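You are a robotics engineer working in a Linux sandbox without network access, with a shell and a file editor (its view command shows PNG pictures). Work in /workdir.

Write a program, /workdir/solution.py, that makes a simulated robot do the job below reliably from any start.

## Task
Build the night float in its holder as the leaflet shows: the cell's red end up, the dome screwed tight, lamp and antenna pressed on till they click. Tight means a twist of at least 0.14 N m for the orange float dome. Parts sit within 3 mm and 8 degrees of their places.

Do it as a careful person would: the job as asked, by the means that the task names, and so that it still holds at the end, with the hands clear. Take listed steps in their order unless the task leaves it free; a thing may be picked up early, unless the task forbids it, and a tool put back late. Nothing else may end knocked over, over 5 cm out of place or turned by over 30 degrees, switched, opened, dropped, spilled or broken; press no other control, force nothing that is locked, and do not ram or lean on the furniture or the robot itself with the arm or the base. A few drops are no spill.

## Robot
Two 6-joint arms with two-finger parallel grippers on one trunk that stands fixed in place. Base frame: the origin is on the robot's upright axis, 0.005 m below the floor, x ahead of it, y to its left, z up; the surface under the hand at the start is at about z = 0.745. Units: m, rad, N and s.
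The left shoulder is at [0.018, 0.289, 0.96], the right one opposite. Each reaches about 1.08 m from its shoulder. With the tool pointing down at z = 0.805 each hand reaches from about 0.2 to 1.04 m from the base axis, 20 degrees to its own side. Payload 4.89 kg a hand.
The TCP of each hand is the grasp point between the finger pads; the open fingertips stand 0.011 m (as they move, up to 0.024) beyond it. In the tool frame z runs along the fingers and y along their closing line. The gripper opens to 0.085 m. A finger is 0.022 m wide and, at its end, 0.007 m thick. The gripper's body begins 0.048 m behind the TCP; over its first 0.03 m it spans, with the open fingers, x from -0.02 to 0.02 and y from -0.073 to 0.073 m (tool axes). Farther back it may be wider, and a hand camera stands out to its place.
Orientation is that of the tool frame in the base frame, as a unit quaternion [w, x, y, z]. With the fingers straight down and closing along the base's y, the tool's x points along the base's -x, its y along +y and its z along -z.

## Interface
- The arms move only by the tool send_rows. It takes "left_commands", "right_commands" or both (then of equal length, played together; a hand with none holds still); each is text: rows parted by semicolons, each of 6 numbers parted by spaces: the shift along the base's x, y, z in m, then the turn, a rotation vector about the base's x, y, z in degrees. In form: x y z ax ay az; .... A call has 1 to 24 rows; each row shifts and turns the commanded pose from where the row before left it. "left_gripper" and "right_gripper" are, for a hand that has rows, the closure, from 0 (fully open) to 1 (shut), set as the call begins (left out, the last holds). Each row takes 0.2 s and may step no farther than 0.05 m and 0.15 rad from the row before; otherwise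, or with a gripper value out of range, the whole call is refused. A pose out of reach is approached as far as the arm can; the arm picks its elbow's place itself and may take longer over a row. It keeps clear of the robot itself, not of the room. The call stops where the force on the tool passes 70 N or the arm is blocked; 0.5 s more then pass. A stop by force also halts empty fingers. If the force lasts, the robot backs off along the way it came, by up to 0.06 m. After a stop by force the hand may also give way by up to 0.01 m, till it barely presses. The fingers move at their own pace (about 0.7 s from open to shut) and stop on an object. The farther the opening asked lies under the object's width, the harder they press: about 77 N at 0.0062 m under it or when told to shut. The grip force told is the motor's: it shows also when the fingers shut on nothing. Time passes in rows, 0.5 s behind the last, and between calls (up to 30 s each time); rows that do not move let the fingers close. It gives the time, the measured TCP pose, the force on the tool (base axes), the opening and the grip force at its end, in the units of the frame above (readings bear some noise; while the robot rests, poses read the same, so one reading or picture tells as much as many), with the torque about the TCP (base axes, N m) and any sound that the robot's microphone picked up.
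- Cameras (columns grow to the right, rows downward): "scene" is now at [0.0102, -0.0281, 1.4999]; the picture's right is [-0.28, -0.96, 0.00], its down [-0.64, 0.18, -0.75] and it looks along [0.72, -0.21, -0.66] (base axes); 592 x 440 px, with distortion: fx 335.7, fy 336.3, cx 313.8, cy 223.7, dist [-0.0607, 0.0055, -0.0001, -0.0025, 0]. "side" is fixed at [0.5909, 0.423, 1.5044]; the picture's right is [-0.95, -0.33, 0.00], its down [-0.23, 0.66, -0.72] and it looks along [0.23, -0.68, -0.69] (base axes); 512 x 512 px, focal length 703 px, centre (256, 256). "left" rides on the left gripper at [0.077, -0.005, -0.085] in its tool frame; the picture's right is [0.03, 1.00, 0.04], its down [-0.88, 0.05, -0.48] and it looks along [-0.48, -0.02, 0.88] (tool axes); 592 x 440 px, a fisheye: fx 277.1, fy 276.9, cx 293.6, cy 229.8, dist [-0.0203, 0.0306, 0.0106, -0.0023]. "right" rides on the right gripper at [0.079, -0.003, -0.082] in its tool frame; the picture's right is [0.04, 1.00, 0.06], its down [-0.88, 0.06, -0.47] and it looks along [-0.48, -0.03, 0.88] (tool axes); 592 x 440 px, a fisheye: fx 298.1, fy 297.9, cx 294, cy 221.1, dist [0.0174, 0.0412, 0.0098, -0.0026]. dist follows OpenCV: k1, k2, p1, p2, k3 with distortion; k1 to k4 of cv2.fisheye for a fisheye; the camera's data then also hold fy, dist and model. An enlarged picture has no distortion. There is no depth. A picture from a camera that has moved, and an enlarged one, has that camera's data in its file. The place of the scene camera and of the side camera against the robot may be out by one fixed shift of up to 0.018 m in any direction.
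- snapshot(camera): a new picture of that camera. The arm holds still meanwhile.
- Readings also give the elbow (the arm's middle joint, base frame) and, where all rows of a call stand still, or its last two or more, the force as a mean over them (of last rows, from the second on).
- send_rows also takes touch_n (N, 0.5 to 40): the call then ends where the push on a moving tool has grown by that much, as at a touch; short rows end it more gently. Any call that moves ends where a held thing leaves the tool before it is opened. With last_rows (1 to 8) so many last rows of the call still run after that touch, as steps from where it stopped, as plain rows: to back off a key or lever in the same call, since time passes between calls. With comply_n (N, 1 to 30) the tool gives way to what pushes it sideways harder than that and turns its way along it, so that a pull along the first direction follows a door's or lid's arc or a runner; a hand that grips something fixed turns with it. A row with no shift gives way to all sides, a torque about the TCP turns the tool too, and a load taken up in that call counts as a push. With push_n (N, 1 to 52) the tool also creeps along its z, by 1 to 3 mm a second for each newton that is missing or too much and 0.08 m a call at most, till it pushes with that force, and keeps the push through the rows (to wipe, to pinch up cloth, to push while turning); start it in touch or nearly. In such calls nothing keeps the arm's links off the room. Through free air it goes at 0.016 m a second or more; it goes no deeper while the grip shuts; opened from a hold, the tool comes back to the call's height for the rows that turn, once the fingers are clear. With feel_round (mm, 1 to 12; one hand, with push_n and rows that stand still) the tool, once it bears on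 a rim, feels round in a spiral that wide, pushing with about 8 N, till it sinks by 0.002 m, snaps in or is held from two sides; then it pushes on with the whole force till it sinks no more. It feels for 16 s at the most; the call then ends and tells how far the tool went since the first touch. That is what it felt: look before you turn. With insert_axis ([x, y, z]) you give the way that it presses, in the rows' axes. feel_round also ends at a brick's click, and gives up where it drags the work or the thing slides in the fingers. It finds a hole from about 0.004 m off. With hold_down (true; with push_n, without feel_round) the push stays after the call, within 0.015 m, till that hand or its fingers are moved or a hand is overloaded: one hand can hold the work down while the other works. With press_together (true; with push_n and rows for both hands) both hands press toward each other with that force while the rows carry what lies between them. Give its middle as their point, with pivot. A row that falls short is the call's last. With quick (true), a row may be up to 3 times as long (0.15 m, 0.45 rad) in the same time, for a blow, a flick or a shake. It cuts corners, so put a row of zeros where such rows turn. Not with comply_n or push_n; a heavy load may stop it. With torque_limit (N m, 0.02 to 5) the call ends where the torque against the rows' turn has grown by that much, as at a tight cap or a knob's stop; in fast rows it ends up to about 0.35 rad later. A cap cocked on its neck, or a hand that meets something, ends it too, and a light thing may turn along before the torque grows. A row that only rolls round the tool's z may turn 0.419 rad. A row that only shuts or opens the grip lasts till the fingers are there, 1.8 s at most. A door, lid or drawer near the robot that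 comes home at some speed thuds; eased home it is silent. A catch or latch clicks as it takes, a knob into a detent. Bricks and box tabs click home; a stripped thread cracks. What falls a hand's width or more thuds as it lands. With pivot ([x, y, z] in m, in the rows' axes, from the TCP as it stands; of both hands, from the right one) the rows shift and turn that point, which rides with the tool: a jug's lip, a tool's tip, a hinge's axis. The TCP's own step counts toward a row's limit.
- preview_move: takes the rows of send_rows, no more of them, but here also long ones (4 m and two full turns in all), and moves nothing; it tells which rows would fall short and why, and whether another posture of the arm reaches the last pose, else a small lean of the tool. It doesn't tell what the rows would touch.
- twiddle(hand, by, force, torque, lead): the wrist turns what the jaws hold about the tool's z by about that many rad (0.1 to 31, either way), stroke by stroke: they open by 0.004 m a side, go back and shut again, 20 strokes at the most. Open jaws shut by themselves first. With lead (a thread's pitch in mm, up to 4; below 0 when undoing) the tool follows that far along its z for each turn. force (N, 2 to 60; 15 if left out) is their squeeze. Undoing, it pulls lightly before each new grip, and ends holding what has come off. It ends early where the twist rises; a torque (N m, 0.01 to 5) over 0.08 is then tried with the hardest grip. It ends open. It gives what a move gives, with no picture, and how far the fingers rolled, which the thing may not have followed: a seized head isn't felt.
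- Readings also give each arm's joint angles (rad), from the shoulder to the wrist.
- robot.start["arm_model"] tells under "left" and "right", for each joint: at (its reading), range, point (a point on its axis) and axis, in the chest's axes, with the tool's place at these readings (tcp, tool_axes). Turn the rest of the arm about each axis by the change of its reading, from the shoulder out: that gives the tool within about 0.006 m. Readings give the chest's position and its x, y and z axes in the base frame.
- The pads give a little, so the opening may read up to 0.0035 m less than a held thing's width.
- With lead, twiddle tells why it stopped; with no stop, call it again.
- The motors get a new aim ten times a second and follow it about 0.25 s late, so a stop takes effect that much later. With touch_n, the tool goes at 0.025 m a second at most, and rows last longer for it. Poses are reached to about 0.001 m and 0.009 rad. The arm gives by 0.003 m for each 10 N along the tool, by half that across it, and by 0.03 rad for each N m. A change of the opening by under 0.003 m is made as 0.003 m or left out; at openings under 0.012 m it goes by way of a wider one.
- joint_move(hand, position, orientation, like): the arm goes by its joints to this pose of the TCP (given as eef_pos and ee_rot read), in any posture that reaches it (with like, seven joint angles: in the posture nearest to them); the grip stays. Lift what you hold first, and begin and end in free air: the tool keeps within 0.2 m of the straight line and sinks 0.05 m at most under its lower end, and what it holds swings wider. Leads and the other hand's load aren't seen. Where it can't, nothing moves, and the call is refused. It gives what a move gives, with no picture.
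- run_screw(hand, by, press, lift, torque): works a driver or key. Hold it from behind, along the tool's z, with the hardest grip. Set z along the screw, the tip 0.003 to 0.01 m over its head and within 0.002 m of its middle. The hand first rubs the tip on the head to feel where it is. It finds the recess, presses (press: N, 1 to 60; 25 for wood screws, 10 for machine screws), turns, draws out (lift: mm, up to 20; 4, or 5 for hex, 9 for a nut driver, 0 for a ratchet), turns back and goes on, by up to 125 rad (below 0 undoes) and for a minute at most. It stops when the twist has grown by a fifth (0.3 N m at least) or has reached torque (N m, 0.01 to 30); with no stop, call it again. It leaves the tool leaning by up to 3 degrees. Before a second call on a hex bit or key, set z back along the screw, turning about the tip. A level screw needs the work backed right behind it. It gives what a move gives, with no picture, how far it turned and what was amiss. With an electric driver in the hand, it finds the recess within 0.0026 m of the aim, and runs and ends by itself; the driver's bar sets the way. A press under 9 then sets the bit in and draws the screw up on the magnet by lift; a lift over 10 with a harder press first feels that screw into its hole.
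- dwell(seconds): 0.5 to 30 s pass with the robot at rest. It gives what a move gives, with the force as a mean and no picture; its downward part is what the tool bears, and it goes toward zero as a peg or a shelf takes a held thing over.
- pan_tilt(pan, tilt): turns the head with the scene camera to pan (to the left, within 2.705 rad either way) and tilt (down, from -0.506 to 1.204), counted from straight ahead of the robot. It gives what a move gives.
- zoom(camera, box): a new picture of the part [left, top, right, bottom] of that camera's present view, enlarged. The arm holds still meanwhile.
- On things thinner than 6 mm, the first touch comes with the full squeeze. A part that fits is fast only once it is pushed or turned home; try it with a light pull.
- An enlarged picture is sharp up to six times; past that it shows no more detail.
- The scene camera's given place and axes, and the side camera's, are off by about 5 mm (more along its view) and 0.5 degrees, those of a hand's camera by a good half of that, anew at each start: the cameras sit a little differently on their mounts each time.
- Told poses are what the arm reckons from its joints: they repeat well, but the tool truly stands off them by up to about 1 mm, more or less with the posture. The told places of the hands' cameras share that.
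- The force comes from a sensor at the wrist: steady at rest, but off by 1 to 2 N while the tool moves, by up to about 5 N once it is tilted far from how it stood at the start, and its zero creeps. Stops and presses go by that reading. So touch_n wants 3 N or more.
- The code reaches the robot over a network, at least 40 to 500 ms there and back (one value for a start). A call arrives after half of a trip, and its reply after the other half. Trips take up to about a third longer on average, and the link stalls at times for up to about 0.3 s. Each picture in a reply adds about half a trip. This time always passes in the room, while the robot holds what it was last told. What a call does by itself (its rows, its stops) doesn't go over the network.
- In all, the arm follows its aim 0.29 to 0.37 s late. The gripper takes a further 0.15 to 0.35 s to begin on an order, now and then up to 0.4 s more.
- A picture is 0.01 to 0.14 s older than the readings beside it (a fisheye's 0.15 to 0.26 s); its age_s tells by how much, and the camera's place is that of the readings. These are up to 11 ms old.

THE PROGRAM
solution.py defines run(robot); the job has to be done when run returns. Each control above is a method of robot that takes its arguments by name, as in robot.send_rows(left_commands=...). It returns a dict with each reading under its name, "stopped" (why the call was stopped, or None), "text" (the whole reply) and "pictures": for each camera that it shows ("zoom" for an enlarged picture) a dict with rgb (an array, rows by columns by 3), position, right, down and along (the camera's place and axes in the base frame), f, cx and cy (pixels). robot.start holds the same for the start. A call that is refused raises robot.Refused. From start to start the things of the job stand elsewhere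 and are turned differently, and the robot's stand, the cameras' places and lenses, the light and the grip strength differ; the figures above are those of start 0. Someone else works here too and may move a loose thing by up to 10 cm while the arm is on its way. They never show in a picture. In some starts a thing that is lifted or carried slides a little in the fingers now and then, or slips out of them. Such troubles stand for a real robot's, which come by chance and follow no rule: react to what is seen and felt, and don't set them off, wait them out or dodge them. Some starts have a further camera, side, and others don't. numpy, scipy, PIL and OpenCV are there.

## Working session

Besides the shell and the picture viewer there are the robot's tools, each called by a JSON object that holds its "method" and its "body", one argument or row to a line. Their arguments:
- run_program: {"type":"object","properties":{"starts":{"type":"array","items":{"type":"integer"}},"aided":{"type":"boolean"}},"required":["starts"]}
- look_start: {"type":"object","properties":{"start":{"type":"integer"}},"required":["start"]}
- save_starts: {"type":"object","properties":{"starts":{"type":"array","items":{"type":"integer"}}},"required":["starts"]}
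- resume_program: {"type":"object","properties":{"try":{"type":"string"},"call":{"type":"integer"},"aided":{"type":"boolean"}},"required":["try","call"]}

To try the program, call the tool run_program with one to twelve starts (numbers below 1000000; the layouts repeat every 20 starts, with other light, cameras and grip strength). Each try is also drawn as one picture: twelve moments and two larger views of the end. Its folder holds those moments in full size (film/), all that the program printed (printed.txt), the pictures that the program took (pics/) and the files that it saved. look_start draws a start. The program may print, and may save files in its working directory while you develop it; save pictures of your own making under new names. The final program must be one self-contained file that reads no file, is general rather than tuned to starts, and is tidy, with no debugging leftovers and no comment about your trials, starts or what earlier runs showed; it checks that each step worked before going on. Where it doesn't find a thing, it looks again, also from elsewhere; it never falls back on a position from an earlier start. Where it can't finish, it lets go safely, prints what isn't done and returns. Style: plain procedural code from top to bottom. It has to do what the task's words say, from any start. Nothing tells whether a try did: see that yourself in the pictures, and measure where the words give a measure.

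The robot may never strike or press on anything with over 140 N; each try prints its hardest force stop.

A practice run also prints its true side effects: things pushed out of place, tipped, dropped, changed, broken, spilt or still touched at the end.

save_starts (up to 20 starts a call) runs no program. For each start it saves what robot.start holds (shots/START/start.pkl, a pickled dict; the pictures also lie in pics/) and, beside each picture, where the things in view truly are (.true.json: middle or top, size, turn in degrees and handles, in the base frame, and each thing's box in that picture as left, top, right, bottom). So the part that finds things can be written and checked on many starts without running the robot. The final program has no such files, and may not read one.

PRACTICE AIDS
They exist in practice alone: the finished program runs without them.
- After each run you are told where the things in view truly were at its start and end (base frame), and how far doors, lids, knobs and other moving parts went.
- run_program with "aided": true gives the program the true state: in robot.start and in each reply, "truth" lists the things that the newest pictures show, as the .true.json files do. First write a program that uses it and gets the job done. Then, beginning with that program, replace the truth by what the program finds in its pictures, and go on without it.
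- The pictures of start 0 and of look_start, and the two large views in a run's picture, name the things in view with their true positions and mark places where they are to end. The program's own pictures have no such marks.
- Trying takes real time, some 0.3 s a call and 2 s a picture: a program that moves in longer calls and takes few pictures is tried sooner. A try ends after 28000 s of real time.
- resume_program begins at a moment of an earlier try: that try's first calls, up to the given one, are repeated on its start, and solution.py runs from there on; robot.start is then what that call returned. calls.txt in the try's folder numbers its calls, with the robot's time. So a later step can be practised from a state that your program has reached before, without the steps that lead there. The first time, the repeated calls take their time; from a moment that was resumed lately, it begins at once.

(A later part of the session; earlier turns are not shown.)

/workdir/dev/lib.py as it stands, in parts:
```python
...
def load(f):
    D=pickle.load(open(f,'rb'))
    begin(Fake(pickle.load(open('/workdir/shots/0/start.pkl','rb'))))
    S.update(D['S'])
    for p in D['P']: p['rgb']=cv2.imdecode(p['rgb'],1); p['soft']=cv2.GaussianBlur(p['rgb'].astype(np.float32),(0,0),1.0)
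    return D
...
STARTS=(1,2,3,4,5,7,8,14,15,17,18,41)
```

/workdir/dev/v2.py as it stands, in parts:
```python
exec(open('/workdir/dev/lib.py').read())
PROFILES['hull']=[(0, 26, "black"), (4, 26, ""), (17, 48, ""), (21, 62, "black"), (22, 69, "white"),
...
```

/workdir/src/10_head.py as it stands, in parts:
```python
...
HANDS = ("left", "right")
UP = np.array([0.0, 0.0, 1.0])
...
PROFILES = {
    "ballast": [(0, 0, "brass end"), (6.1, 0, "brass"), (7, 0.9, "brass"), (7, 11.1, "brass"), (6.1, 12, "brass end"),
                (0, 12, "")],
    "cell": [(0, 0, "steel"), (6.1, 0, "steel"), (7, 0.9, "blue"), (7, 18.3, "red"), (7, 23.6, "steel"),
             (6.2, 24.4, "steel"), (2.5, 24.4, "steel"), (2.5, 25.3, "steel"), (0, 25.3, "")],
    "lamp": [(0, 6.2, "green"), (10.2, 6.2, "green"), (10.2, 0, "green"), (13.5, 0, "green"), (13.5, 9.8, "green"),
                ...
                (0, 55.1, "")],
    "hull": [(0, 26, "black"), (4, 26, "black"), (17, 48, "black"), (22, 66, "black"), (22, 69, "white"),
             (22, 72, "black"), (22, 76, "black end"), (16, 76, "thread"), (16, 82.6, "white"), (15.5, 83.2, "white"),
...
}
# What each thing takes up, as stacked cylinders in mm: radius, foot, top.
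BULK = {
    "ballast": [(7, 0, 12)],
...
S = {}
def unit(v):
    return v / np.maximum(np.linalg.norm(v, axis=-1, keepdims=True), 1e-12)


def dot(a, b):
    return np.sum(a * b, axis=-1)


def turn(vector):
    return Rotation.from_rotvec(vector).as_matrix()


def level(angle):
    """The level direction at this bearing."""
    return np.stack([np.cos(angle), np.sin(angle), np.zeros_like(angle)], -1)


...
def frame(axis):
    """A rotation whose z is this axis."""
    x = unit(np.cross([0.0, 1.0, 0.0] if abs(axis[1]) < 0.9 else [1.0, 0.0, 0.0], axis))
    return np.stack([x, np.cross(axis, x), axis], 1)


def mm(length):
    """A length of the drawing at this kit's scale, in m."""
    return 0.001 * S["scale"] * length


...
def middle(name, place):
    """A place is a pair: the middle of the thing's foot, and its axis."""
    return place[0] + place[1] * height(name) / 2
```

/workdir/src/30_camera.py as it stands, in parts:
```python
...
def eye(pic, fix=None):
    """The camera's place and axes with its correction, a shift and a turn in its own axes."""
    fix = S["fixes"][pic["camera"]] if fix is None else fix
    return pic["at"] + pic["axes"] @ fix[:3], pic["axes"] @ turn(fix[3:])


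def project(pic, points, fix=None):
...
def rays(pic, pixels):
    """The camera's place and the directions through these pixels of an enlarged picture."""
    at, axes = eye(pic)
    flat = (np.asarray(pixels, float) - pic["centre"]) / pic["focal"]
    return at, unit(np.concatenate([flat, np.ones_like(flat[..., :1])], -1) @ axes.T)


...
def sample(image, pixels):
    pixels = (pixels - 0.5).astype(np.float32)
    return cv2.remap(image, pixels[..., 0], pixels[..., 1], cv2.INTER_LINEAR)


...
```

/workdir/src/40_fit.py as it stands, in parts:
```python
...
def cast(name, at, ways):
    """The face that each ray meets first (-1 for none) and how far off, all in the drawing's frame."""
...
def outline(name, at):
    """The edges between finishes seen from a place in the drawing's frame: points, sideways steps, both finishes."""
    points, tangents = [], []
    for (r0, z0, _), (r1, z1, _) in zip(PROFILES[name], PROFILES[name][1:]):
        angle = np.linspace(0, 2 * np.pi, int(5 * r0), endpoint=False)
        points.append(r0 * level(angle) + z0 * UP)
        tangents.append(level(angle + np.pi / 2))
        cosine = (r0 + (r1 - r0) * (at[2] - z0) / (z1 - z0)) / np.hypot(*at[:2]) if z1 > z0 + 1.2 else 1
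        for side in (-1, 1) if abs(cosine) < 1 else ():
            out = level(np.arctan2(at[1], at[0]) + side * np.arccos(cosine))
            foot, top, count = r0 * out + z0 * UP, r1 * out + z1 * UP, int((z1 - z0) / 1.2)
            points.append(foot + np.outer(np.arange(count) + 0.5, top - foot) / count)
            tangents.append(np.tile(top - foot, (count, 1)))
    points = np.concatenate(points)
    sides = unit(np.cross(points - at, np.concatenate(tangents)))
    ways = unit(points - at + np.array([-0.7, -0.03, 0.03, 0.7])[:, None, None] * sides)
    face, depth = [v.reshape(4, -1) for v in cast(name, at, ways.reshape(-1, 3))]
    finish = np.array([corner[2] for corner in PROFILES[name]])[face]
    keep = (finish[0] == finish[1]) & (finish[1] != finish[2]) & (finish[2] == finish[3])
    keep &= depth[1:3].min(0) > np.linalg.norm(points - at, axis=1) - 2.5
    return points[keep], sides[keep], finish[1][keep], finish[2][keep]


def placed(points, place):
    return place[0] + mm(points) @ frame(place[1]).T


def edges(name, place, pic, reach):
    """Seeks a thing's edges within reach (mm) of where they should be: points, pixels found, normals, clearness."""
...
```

View /workdir/view/t.png

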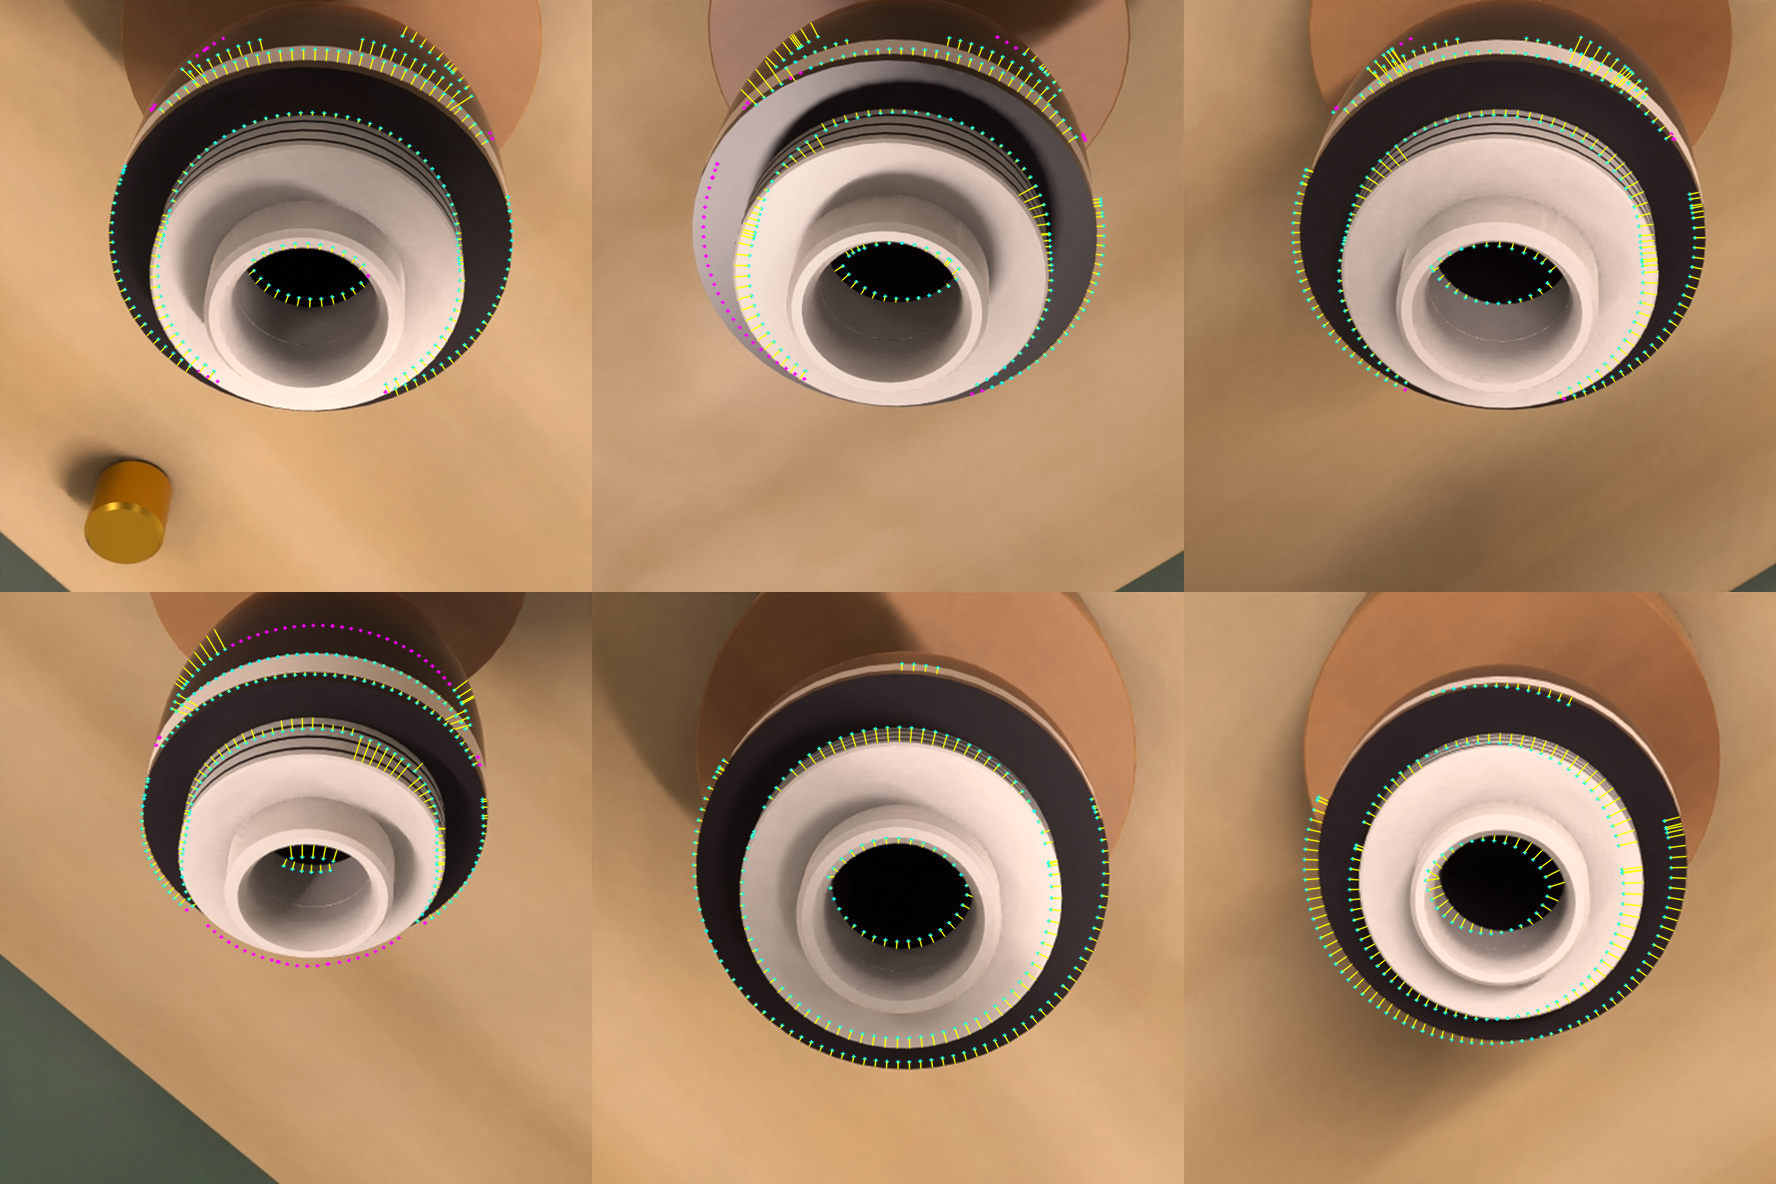

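```bash
cd /workdir && cat >> src/40_fit.py <<'E'


def fit(name, place, pics, reaches, shift_by=0.05, tilt_by=1.0, calibrate=False):
    """Fits a place to the pictures, with ever nearer edges. Returns it and the share of its edges that each one shows.

    shift_by and tilt_by tell how far off the first place may be. To calibrate also fits the scale and the camera's fix.
    """
    camera, first = pics[0]["camera"], place
    spread = np.r_[[shift_by] * 3, [tilt_by] * 3, [0.05] + [0.003] * 3 + [0.006] * 3 if calibrate else []]
    for reach in reaches:
        seen = [edges(name, place, pic, reach) for pic in pics]
        centre = middle(name, place)

        def moved(points, x):
            return centre + x[:3] + (points - centre) @ turn(x[3:6]).T * (1 + x[6:7].sum())

        def misses(x):
            fix = S["fixes"][camera] + x[7:] if calibrate else None
            return np.concatenate([dot(project(pic, moved(placed(points, place), x), fix) - found, normals)
                                   for pic, (points, found, normals, _) in zip(pics, seen)])

        x, clear = np.zeros(len(spread)), np.concatenate([e[3] for e in seen])
        miss = misses(x)
        slopes = np.stack([(misses(1e-4 * step) - miss) / 1e-4 for step in np.diag(spread)], 1)
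        gone = np.r_[centre - middle(name, first), np.cross(first[1], place[1]), S["scale"] - 1, S["fixes"][camera]]
        for width in reach * np.array([1, 0.5, 0.3, 0.2, 0.2]):
            weighted = slopes.T * clear / (1 + ((miss + slopes @ x) / width) ** 2) ** 2
            x = -np.linalg.solve(weighted @ slopes + np.eye(len(x)), weighted @ miss + gone[:len(x)] / spread)
        x *= spread
        place = moved(place[0], x), turn(x[3:6]) @ place[1]
        if calibrate:
            S["scale"] *= 1 + x[6]
            S["fixes"][camera] = S["fixes"][camera] + x[7:]
    return place, np.array([support(name, place, pic) for pic in pics])


def support(name, place, pic, reach=0.8):
    """The share of a thing's edges that a picture shows where this place has them."""
    points, found, normals, clear = edges(name, place, pic, 1.5 * reach)
    miss = dot(project(pic, placed(points, place)) - found, normals)
    return np.sum(clear * np.clip(1 - (miss / reach) ** 2, 0, 1)) / max(len(points), 15)
E
python3 - <<'E'
s=open('/workdir/src/40_fit.py').read()
s=s.replace("""    keep &= depth[1:3].min(0) > np.linalg.norm(points - at, axis=1) - 2.5
""","""    keep &= (depth[1:3].min(0) > np.linalg.norm(points - at, axis=1) - 2.5) & np.all(finish != "dim", 0)
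""")
open('/workdir/src/40_fit.py','w').write(s)
s=open('/workdir/dev/lib.py').read()
s+='''
def prof_rows(name,place,pic,reach):
    pts,found,nrm,w=edges(name,place,pic,reach)
    P=np.array([c[:2] for c in PROFILES[name]],float)
    rz=np.c_[np.hypot(pts[:,0],pts[:,1]),pts[:,2]]
    d=P[1:]-P[:-1]; t=np.clip(((rz[:,None]-P[:-1])*d).sum(-1)/(d*d).sum(-1),0,1)
    seg=np.linalg.norm(P[:-1]+t[...,None]*d-rz[:,None],axis=-1).argmin(1); t=t[np.arange(len(seg)),seg]
    f=lambda q: dot(project(pic,placed(q,place))-found,nrm)
    m=f(pts); gr=(f(pts+0.01*unit(pts*[1,1,0]))-m)/0.01; gz=(f(pts+0.01*UP)-m)/0.01
    J=np.zeros((len(pts),len(P),2)); i=np.arange(len(pts))
    J[i,seg,0]+=gr*(1-t); J[i,seg+1,0]+=gr*t; J[i,seg,1]+=gz*(1-t); J[i,seg+1,1]+=gz*t
    Jp=np.stack([(f(pts+0.01*e)-m)/0.01 for e in np.eye(3)],1)
    return J.reshape(len(pts),-1),m,w/(1+(m/(0.3*reach))**2)**2,Jp
def prof_update(name,rows,fixed=()):
    P=np.array([c[:2] for c in PROFILES[name]],float); n=P.size
    A=np.eye(n)*1.0; b=np.zeros(n)
    for J,m,w,Jp in rows:
        # each picture may shift freely across its line of sight
        H=np.linalg.inv((Jp.T*w)@Jp+np.eye(3)*0.5); K=(J.T*w)@Jp
        A+=(J.T*w)@J-K@H@K.T; b+=(J.T*w)@m-K@H@((Jp.T*w)@m)
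    for i,k in list(fixed)+[(i,0) for i in range(len(P)) if P[i,0]==0]: A[2*i+k,2*i+k]+=1e9
    P-=np.linalg.solve(A,b).reshape(-1,2)
    PROFILES[name]=[(round(float(p[0]),2),round(float(p[1]),2),c[2]) for p,c in zip(P,PROFILES[name])]
    return np.sqrt(np.diag(np.linalg.inv(A))).reshape(-1,2)
'''
open('/workdir/dev/lib.py','w').write(s)
E
cat > dev/f1.py <<'E'
exec(open('/workdir/dev/lib.py').read())
PROFILES['hull']=[(0, 26, "dim"), (4, 26, "dim"), (17, 48, "dim"), (21.3, 62, "black"), (22, 70, "white"),
             (22, 74, "black"), (22, 76, "black"), (16.5, 76, "white"), (16.5, 83.2, "white"),
             (10, 83.2, "white"), (10, 88.8, "white"), (9.4, 89.4, "white"), (8.3, 89.4, "white"), (7.6, 88, "white"),
             (7.6, 76, "black"), (7.6, 50, "black"), (0, 50, "")]
sets=[]
for n in STARTS:
    D=load(f'runs/013_start{n}/data.pkl'); T=D['T']
    for h in HANDS:
        H=[p for p in D['P'] if p['tag']=='hull' and p['camera']==h]
        for p in H: p['soft']=p['soft'].astype(np.float32)
        if len(H)>=3: sets.append([n,h,H,S['things']['hull'],T['board']['size'][0]/0.46,np.zeros(6),1.0,S['things']['hull']])
    del D
for it in range(3):
    rows=[]
    for s in sets:
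        n,h,H,pl,st,fx,sc,tr=s; S['fixes'][h]=fx; S['scale']=sc if it else st
        pl,sup=fit('hull',pl,H,(4,3,2,1,1) if it==0 else (1,0.7),tilt_by=0.01,calibrate=True)
        s[3],s[5],s[6]=pl,S['fixes'][h],S['scale']
        rows+=[prof_rows('hull',pl,p,1.0) for p in H]
        if it==2: print(n,h,sup.round(2),'s %.4f'%(S['scale']/st),'mid',((pl[0]+pl[1]*mm(45)-tr[0]-UP*0.045*st)*1000).round(1),'tilt',np.degrees(pl[1][:2]).round(2),'fix',(S['fixes'][h][:3]*1000).round(1),np.degrees(S['fixes'][h][3:]).round(2))
    sd=prof_update('hull',rows,fixed=[(6,1),(6,0)])
    print(PROFILES['hull'])
print(sd.T.round(2))
E
time python3 dev/f1.py
```

```text
[(0.0, 26.0, 'dim'), (4.0, 26.0, 'dim'), (17.03, 47.99, 'dim'), (21.6, 61.72, 'black'), (22.09, 70.71, 'white'), (22.06, 74.25, 'black'), (22.0, 76.0, 'black'), (16.52, 76.09, 'white'), (16.56, 82.7, 'white'), (10.0, 83.2, 'white'), (10.0, 88.8, 'white'), (9.36, 89.35, 'white'), (8.19, 88.75, 'white'), (7.63, 87.79, 'white'), (7.68, 75.95, 'black'), (7.6, 50.0, 'black'), (0.0, 50.0, '')]
[(0.0, 26.0, 'dim'), (4.0, 26.0, 'dim'), (17.1, 47.97, 'dim'), (21.62, 61.14, 'black'), (22.09, 70.82, 'white'), (22.08, 74.38, 'black'), (22.0, 76.0, 'black'), (16.52, 76.16, 'white'), (16.55, 82.69, 'white'), (10.0, 83.2, 'white'), (9.97, 88.75, 'white'), (9.32, 89.3, 'white'), (8.11, 88.53, 'white'), (7.61, 87.74, 'white'), (7.68, 76.0, 'black'), (7.6, 50.0, 'black'), (0.0, 50.0, '')]
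1 left [0.83 0.88 0.84 0.81 0.86 0.88] s 0.9941 mid [-0.1 -0.2  0.8] tilt [ 0.08 -0.03] fix [-0.  -0.4 -0.1] [-0.13  0.03 -0.32]
1 right [0.83 0.76 0.87 0.9  0.82 0.87] s 1.0015 mid [0.5 0.6 0.5] tilt [-0.07  0.19] fix [ 1.1 -0.2 -0.4] [-0.22 -0.46 -0.15]
2 left [0.84 0.88 0.87 0.77 0.9  0.89] s 1.0000 mid [ 1.5  0.4 -1.8] tilt [-0.09 -0.01] fix [ 1.7 -2.2 -1.4] [ 0.03 -0.01  0.11]
2 right [0.88 0.79 0.86 0.88 0.87 0.87] s 0.9945 mid [ 0.9 -0.6  1.7] tilt [-0.08  0.03] fix [-4.3 -0.8  0. ] [0.16 0.06 0.21]
3 left [0.81 0.91 0.89 0.73 0.89 0.87] s 1.0000 mid [ 0.5  0.  -3.7] tilt [-0.21 -0.12] fix [-0.   0.4 -0.1] [-0.09  0.02 -0.02]
3 right [0.73 0.75 0.87 0.9  0.82 0.85] s 1.0006 mid [ 0.4 -0.6 -0.2] tilt [-0.05 -0.1 ] fix [-1.4 -3.9 -1.8] [ 0.05 -0.11 -0.01]
4 left [0.83 0.86 0.73 0.84 0.88 0.89] s 0.9962 mid [-0.3 -1.3  2.2] tilt [0.05 0.13] fix [0.1 0.  0.1] [-0.17  0.04 -0.11]
4 right [0.81 0.81 0.87 0.88 0.85 0.85] s 0.9946 mid [-0.4 -0.2  4.3] tilt [-0.08 -0.19] fix [1.1 0.8 0.3] [0.14 0.27 0.02]
5 left [0.83 0.89 0.89 0.69 0.86 0.87] s 0.9966 mid [0.3 0.3 0.3] tilt [-0.1  -0.01] fix [2.1 0.4 0.3] [-0.14 -0.06 -0.25]
5 right [0.9  0.79 0.83 0.88 0.86 0.84] s 0.9954 mid [0.4 0.  3.6] tilt [-0.04 -0.15] fix [-2.  -0.2 -0.3] [-0.11 -0.05 -0.14]
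7 left [0.79 0.83 0.85 0.76 0.89 0.9 ] s 0.9976 mid [ 0.3 -0.6  0.3] tilt [ 0.02 -0.12] fix [ 0.5 -2.3 -1.3] [ 0.12 -0.39  0.32]
7 right [0.88 0.76 0.88 0.88 0.85 0.89] s 1.0012 mid [-0.  -0.1  3.4] tilt [ 0.05 -0.07] fix [0.2 1.1 0.3] [-0.23  0.1  -0.24]
8 left [0.81 0.88 0.87 0.77 0.88 0.88] s 1.0005 mid [ 0.5 -0.2 -1.1] tilt [-0.02 -0.02] fix [-1.7 -2.  -1.3] [0.19 0.1  0.22]
8 right [0.88 0.69 0.88 0.91 0.86 0.87] s 0.9952 mid [ 0.5 -0.2 -5.3] tilt [-0.   -0.17] fix [ 0.1 -1.5 -0.6] [-0.16 -0.13 -0.02]
14 left [0.78 0.86 0.88 0.77 0.89 0.88] s 0.9998 mid [ 0.7 -0.8 -5.6] tilt [-0.09 -0.04] fix [ 1.4 -1.  -0.6] [ 0.09 -0.21  0.28]
14 right [0.85 0.68 0.87 0.89 0.79 0.87] s 0.9985 mid [ 0.6 -0.7  1.4] tilt [-0.07  0.01] fix [-1.2  0.1  0.2] [ 0.3   0.06 -0.03]
15 left [0.81 0.89 0.78 0.81 0.9  0.88] s 0.9908 mid [-0.1  0.4  3.2] tilt [-0.07  0.08] fix [3.  2.8 4.2] [-0.05 -0.2  -0.35]
15 right [0.91 0.78 0.9  0.89 0.78 0.88] s 1.0009 mid [-0.2  0.2 -2.4] tilt [-0.1  -0.01] fix [-3.   0.9  0.5] [-0.24 -0.14  0.14]
17 left [0.86 0.88 0.88 0.85 0.87 0.88] s 0.9957 mid [-1.1  0.1 -3.2] tilt [ 0.25 -0.03] fix [-1.7 -1.5 -0.8] [-0.2  -0.14  0.01]
17 right [0.89 0.81 0.88 0.9  0.69 0.84] s 0.9992 mid [-0.3  0.4 -2.7] tilt [0.02 0.08] fix [-2.6 -1.  -0.8] [-0.27  0.11  0.37]
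18 left [0.78 0.86 0.86 0.71 0.89 0.86] s 1.0004 mid [-0.3  0.5 -0.6] tilt [-0.14 -0.09] fix [-0.3 -1.6 -0.8] [ 0.02 -0.21 -0.31]
18 right [0.88 0.74 0.88 0.91 0.68 0.84] s 1.0003 mid [ 0.4  0.3 -0.8] tilt [-0.24  0.05] fix [-3.6 -1.8 -0.7] [-0.27 -0.19  0.25]
41 left [0.85 0.88 0.87 0.8  0.9  0.89] s 0.9985 mid [-0.2  1.3  0.9] tilt [ 0.17 -0.19] fix [1.3 0.3 0.1] [-0.08 -0.   -0.03]
41 right [0.9  0.73 0.87 0.9  0.84 0.87] s 0.9993 mid [ 1.1  0.3 -5.5] tilt [-0.11  0.02] fix [ 2.7 -1.9 -1.1] [ 0.02  0.03 -0.09]
[(0.0, 26.0, 'dim'), (4.0, 26.0, 'dim'), (17.22, 47.93, 'dim'), (21.55, 60.61, 'black'), (22.08, 70.85, 'white'), (22.07, 74.41, 'black'), (22.0, 76.0, 'black'), (16.52, 76.19, 'white'), (16.54, 82.7, 'white'), (10.0, 83.2, 'white'), (9.96, 88.73, 'white'), (9.31, 89.29, 'white'), (8.13, 88.56, 'white'), (7.61, 87.74, 'white'), (7.67, 76.02, 'black'), (7.6, 50.0, 'black'), (0.0, 50.0, '')]
[[0.   1.   0.98 0.1  0.06 0.03 0.   0.03 0.03 1.   0.75 0.76 0.27 0.07 0.06 1.   0.  ]
 [1.   1.   1.   0.52 0.14 0.09 0.   0.1  0.09 1.   0.68 0.69 0.37 0.17 0.14 1.   1.  ]]
real	0m22.146s
user	0m21.277s
sys	0m0.688s
```

```bash
cd /workdir && python3 - <<'E'
import re
s=open('/workdir/src/10_head.py').read()
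i=s.index('    "hull": [(0, 26'); j=s.index('}\n# What each')
s=s[:i]+'''    "hull": [(0, 26, "dim"), (4, 26, "dim"), (17.2, 48, "dim"), (21.6, 61, "black"), (22.08, 70.85, "white"),
             (22.07, 74.4, "black"), (22, 76, "black"), (16.52, 76.1, "white"), (16.54, 82.7, "white"),
             (10, 83.2, "white"), (10, 89.2, "white"), (8.6, 89.2, "white"), (7.65, 87.8, "white"), (7.65, 76, "black"),
             (7.65, 50, "black"), (0, 50, "")],
'''+s[j:]
open('/workdir/src/10_head.py','w').write(s)
s=open('/workdir/src/40_fit.py').read()
s=s.replace("np.r_[[shift_by] * 3, [tilt_by] * 3,","np.r_[np.ones(3) * shift_by, [tilt_by] * 3,")
open('/workdir/src/40_fit.py','w').write(s)
E
rm -f view/t.png; cat > dev/f2.py <<'E'
exec(open('/workdir/dev/lib.py').read())
CAL={}; C=[]
for n in STARTS:
    D=load(f'runs/013_start{n}/data.pkl'); T=D['T']; st=T['board']['size'][0]/0.46
    for h in HANDS:
        H=[p for p in D['P'] if p['tag']=='hull' and p['camera']==h]
        S['scale']=st
        pl,sup=fit('hull',S['things']['hull'],H,(4,3,2,1,1),shift_by=np.array([.05,.05,1e-6]),tilt_by=0.001,calibrate=True)
        ring=13.3*level(np.arange(24)*np.pi/12)+83*UP
        w=np.concatenate([sample(p['soft'],project(p,placed(ring,pl))[None])[0] for p in H]); w=w[w.max(1)<245]
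        g=np.median(w.mean(1,keepdims=True)/w,0); S['gains'][h]=g; print(n,h,g.round(3),len(w),sup.round(2),(S['fixes'][h][:3]*1000).round(1))
    S['scale']=st
    CAL[n]={k:S[k] for k in('fixes','gains','scale')}
    for p in D['P']:
        nm=p['tag']
        if nm in PROFILES and nm!='hull' and T[nm]['tilt']<2 and (n,nm) not in((5,'dome'),(17,'cell')):
            g=np.stack(np.meshgrid(np.arange(3,592,6.),np.arange(3,592,6.)),-1)
            at,way=rays(p,g); pl=S['things'][nm]; F=frame(pl[1])
            face=cast(nm,(at-pl[0])@F/mm(1),way.reshape(-1,3)@F)[0].reshape(g.shape[:2])
            fin=np.array([c[2] for c in PROFILES[nm]])[face]; rgb=sample(p['soft'],g)*S['gains'][p['camera']]
            for f in set(fin.ravel()):
                m=cv2.erode((fin==f).astype(np.uint8),np.ones((3,3) if f else (7,7)))>0
                v=rgb[m]; 
                if len(v): C+=[(f,n,v[np.random.choice(len(v),150 if f else 300)])]
pickle.dump(CAL,open('dev/cal.pkl','wb')); pickle.dump(C,open('dev/col.pkl','wb'))
E
python3 dev/f2.py; cat > dev/f3.py <<'E'
import pickle,numpy as np,cv2
C=pickle.load(open('/workdir/dev/col.pkl','rb'))
im=np.full((1000,1800,3),255,np.uint8)
col={'':(150,150,150),'brass':(0,120,200),'brass end':(0,200,220),'blue':(255,0,0),'red':(150,0,200),'green':(0,140,0),'green end':(120,220,0),'orange':(0,0,255),'lime':(0,255,150),'steel':(0,0,0),'clear':(255,200,200)}
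for f in col:
  for g,n,v in C:
    if g!=f: continue
    h=cv2.cvtColor((v[None]/255).astype(np.float32),cv2.COLOR_RGB2HSV)[0]
    x=((h[:,0]+40)%360*5).astype(int); y=(999-h[:,1]*990).astype(int); im[y,x]=col[f]
for hh in range(-30,320,10): cv2.line(im,((hh+40)*5,0),((hh+40)*5,12),(0,0,0)); cv2.putText(im,str(hh),((hh+40)*5-10,28),0,.4,(0,0,0))
for s in range(1,10): cv2.line(im,(0,999-s*99),(1800,999-s*99),(220,220,220)); cv2.putText(im,str(s/10),(0,999-s*99),0,.4,(0,0,0))
cv2.imwrite('/workdir/view/t.png',im)
E
python3 dev/f3.py
```

```text
1 left [0.938 1.01  1.061] 144 [0.83 0.87 0.85 0.8  0.87 0.87] [-0.1 -0.9  0.8]
1 right [0.907 1.019 1.091] 124 [0.84 0.76 0.88 0.9  0.82 0.87] [ 1.2 -0.4  0. ]
2 left [1.005 1.005 0.99 ] 144 [0.84 0.88 0.87 0.77 0.9  0.89] [ 1.7 -1.3 -3. ]
2 right [0.965 1.016 1.021] 137 [0.88 0.78 0.87 0.88 0.88 0.87] [-4.2 -1.6  1.7]
3 left [1.038 0.983 0.981] 144 [0.81 0.91 0.88 0.73 0.89 0.87] [-0.3  1.8 -3.6]
3 right [1.043 0.983 0.976] 93 [0.76 0.75 0.87 0.9  0.82 0.85] [-1.4 -3.9 -1.9]
4 left [0.926 1.041 1.042] 144 [0.83 0.87 0.73 0.84 0.88 0.89] [ 0.2 -0.8  2.2]
4 right [0.992 1.028 0.981] 144 [0.81 0.82 0.87 0.89 0.85 0.85] [ 1.2 -0.9  4.5]
5 left [0.98  1.013 1.008] 137 [0.83 0.89 0.89 0.69 0.86 0.87] [2.  0.2 0.6]
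5 right [1.001 1.017 0.982] 138 [0.9  0.78 0.83 0.89 0.86 0.84] [-1.8 -1.9  3.1]
7 left [0.917 1.024 1.071] 144 [0.8  0.83 0.85 0.76 0.89 0.9 ] [ 0.6 -2.5 -1. ]
7 right [0.931 1.034 1.045] 144 [0.88 0.76 0.87 0.89 0.84 0.89] [ 0.2 -0.6  3.2]
8 left [1.017 0.976 1.007] 144 [0.81 0.88 0.87 0.77 0.87 0.88] [-1.8 -1.5 -2.4]
8 right [1.01  0.977 1.012] 124 [0.88 0.69 0.87 0.9  0.85 0.87] [-0.1  0.4 -5.3]
14 left [0.968 0.982 1.053] 144 [0.78 0.86 0.88 0.77 0.89 0.88] [ 1.   1.7 -5.7]
14 right [0.979 0.982 1.042] 79 [0.86 0.68 0.87 0.89 0.79 0.87] [-1.1 -0.5  1.5]
15 left [1.005 1.027 0.97 ] 144 [0.81 0.84 0.79 0.81 0.9  0.88] [2.6 1.4 6. ]
15 right [1.005 1.033 0.964] 144 [0.91 0.77 0.89 0.89 0.79 0.87] [-2.9  2.2 -1.6]
17 left [1.034 0.998 0.971] 144 [0.86 0.88 0.88 0.85 0.87 0.88] [-1.6 -0.1 -3.4]
17 right [0.97  1.02  1.012] 132 [0.89 0.81 0.87 0.9  0.69 0.84] [-2.7  0.2 -3.2]
18 left [0.937 1.026 1.044] 141 [0.78 0.86 0.86 0.71 0.89 0.86] [-0.3 -1.4 -1.4]
18 right [0.952 1.028 1.023] 131 [0.88 0.74 0.87 0.9  0.69 0.84] [-3.6 -1.5 -1.5]
41 left [0.947 0.991 1.071] 144 [0.84 0.88 0.87 0.8  0.89 0.89] [ 1.3 -0.2  1. ]
41 right [0.962 1.004 1.036] 130 [0.89 0.73 0.88 0.9  0.86 0.87] [ 2.6  0.2 -6. ]
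```

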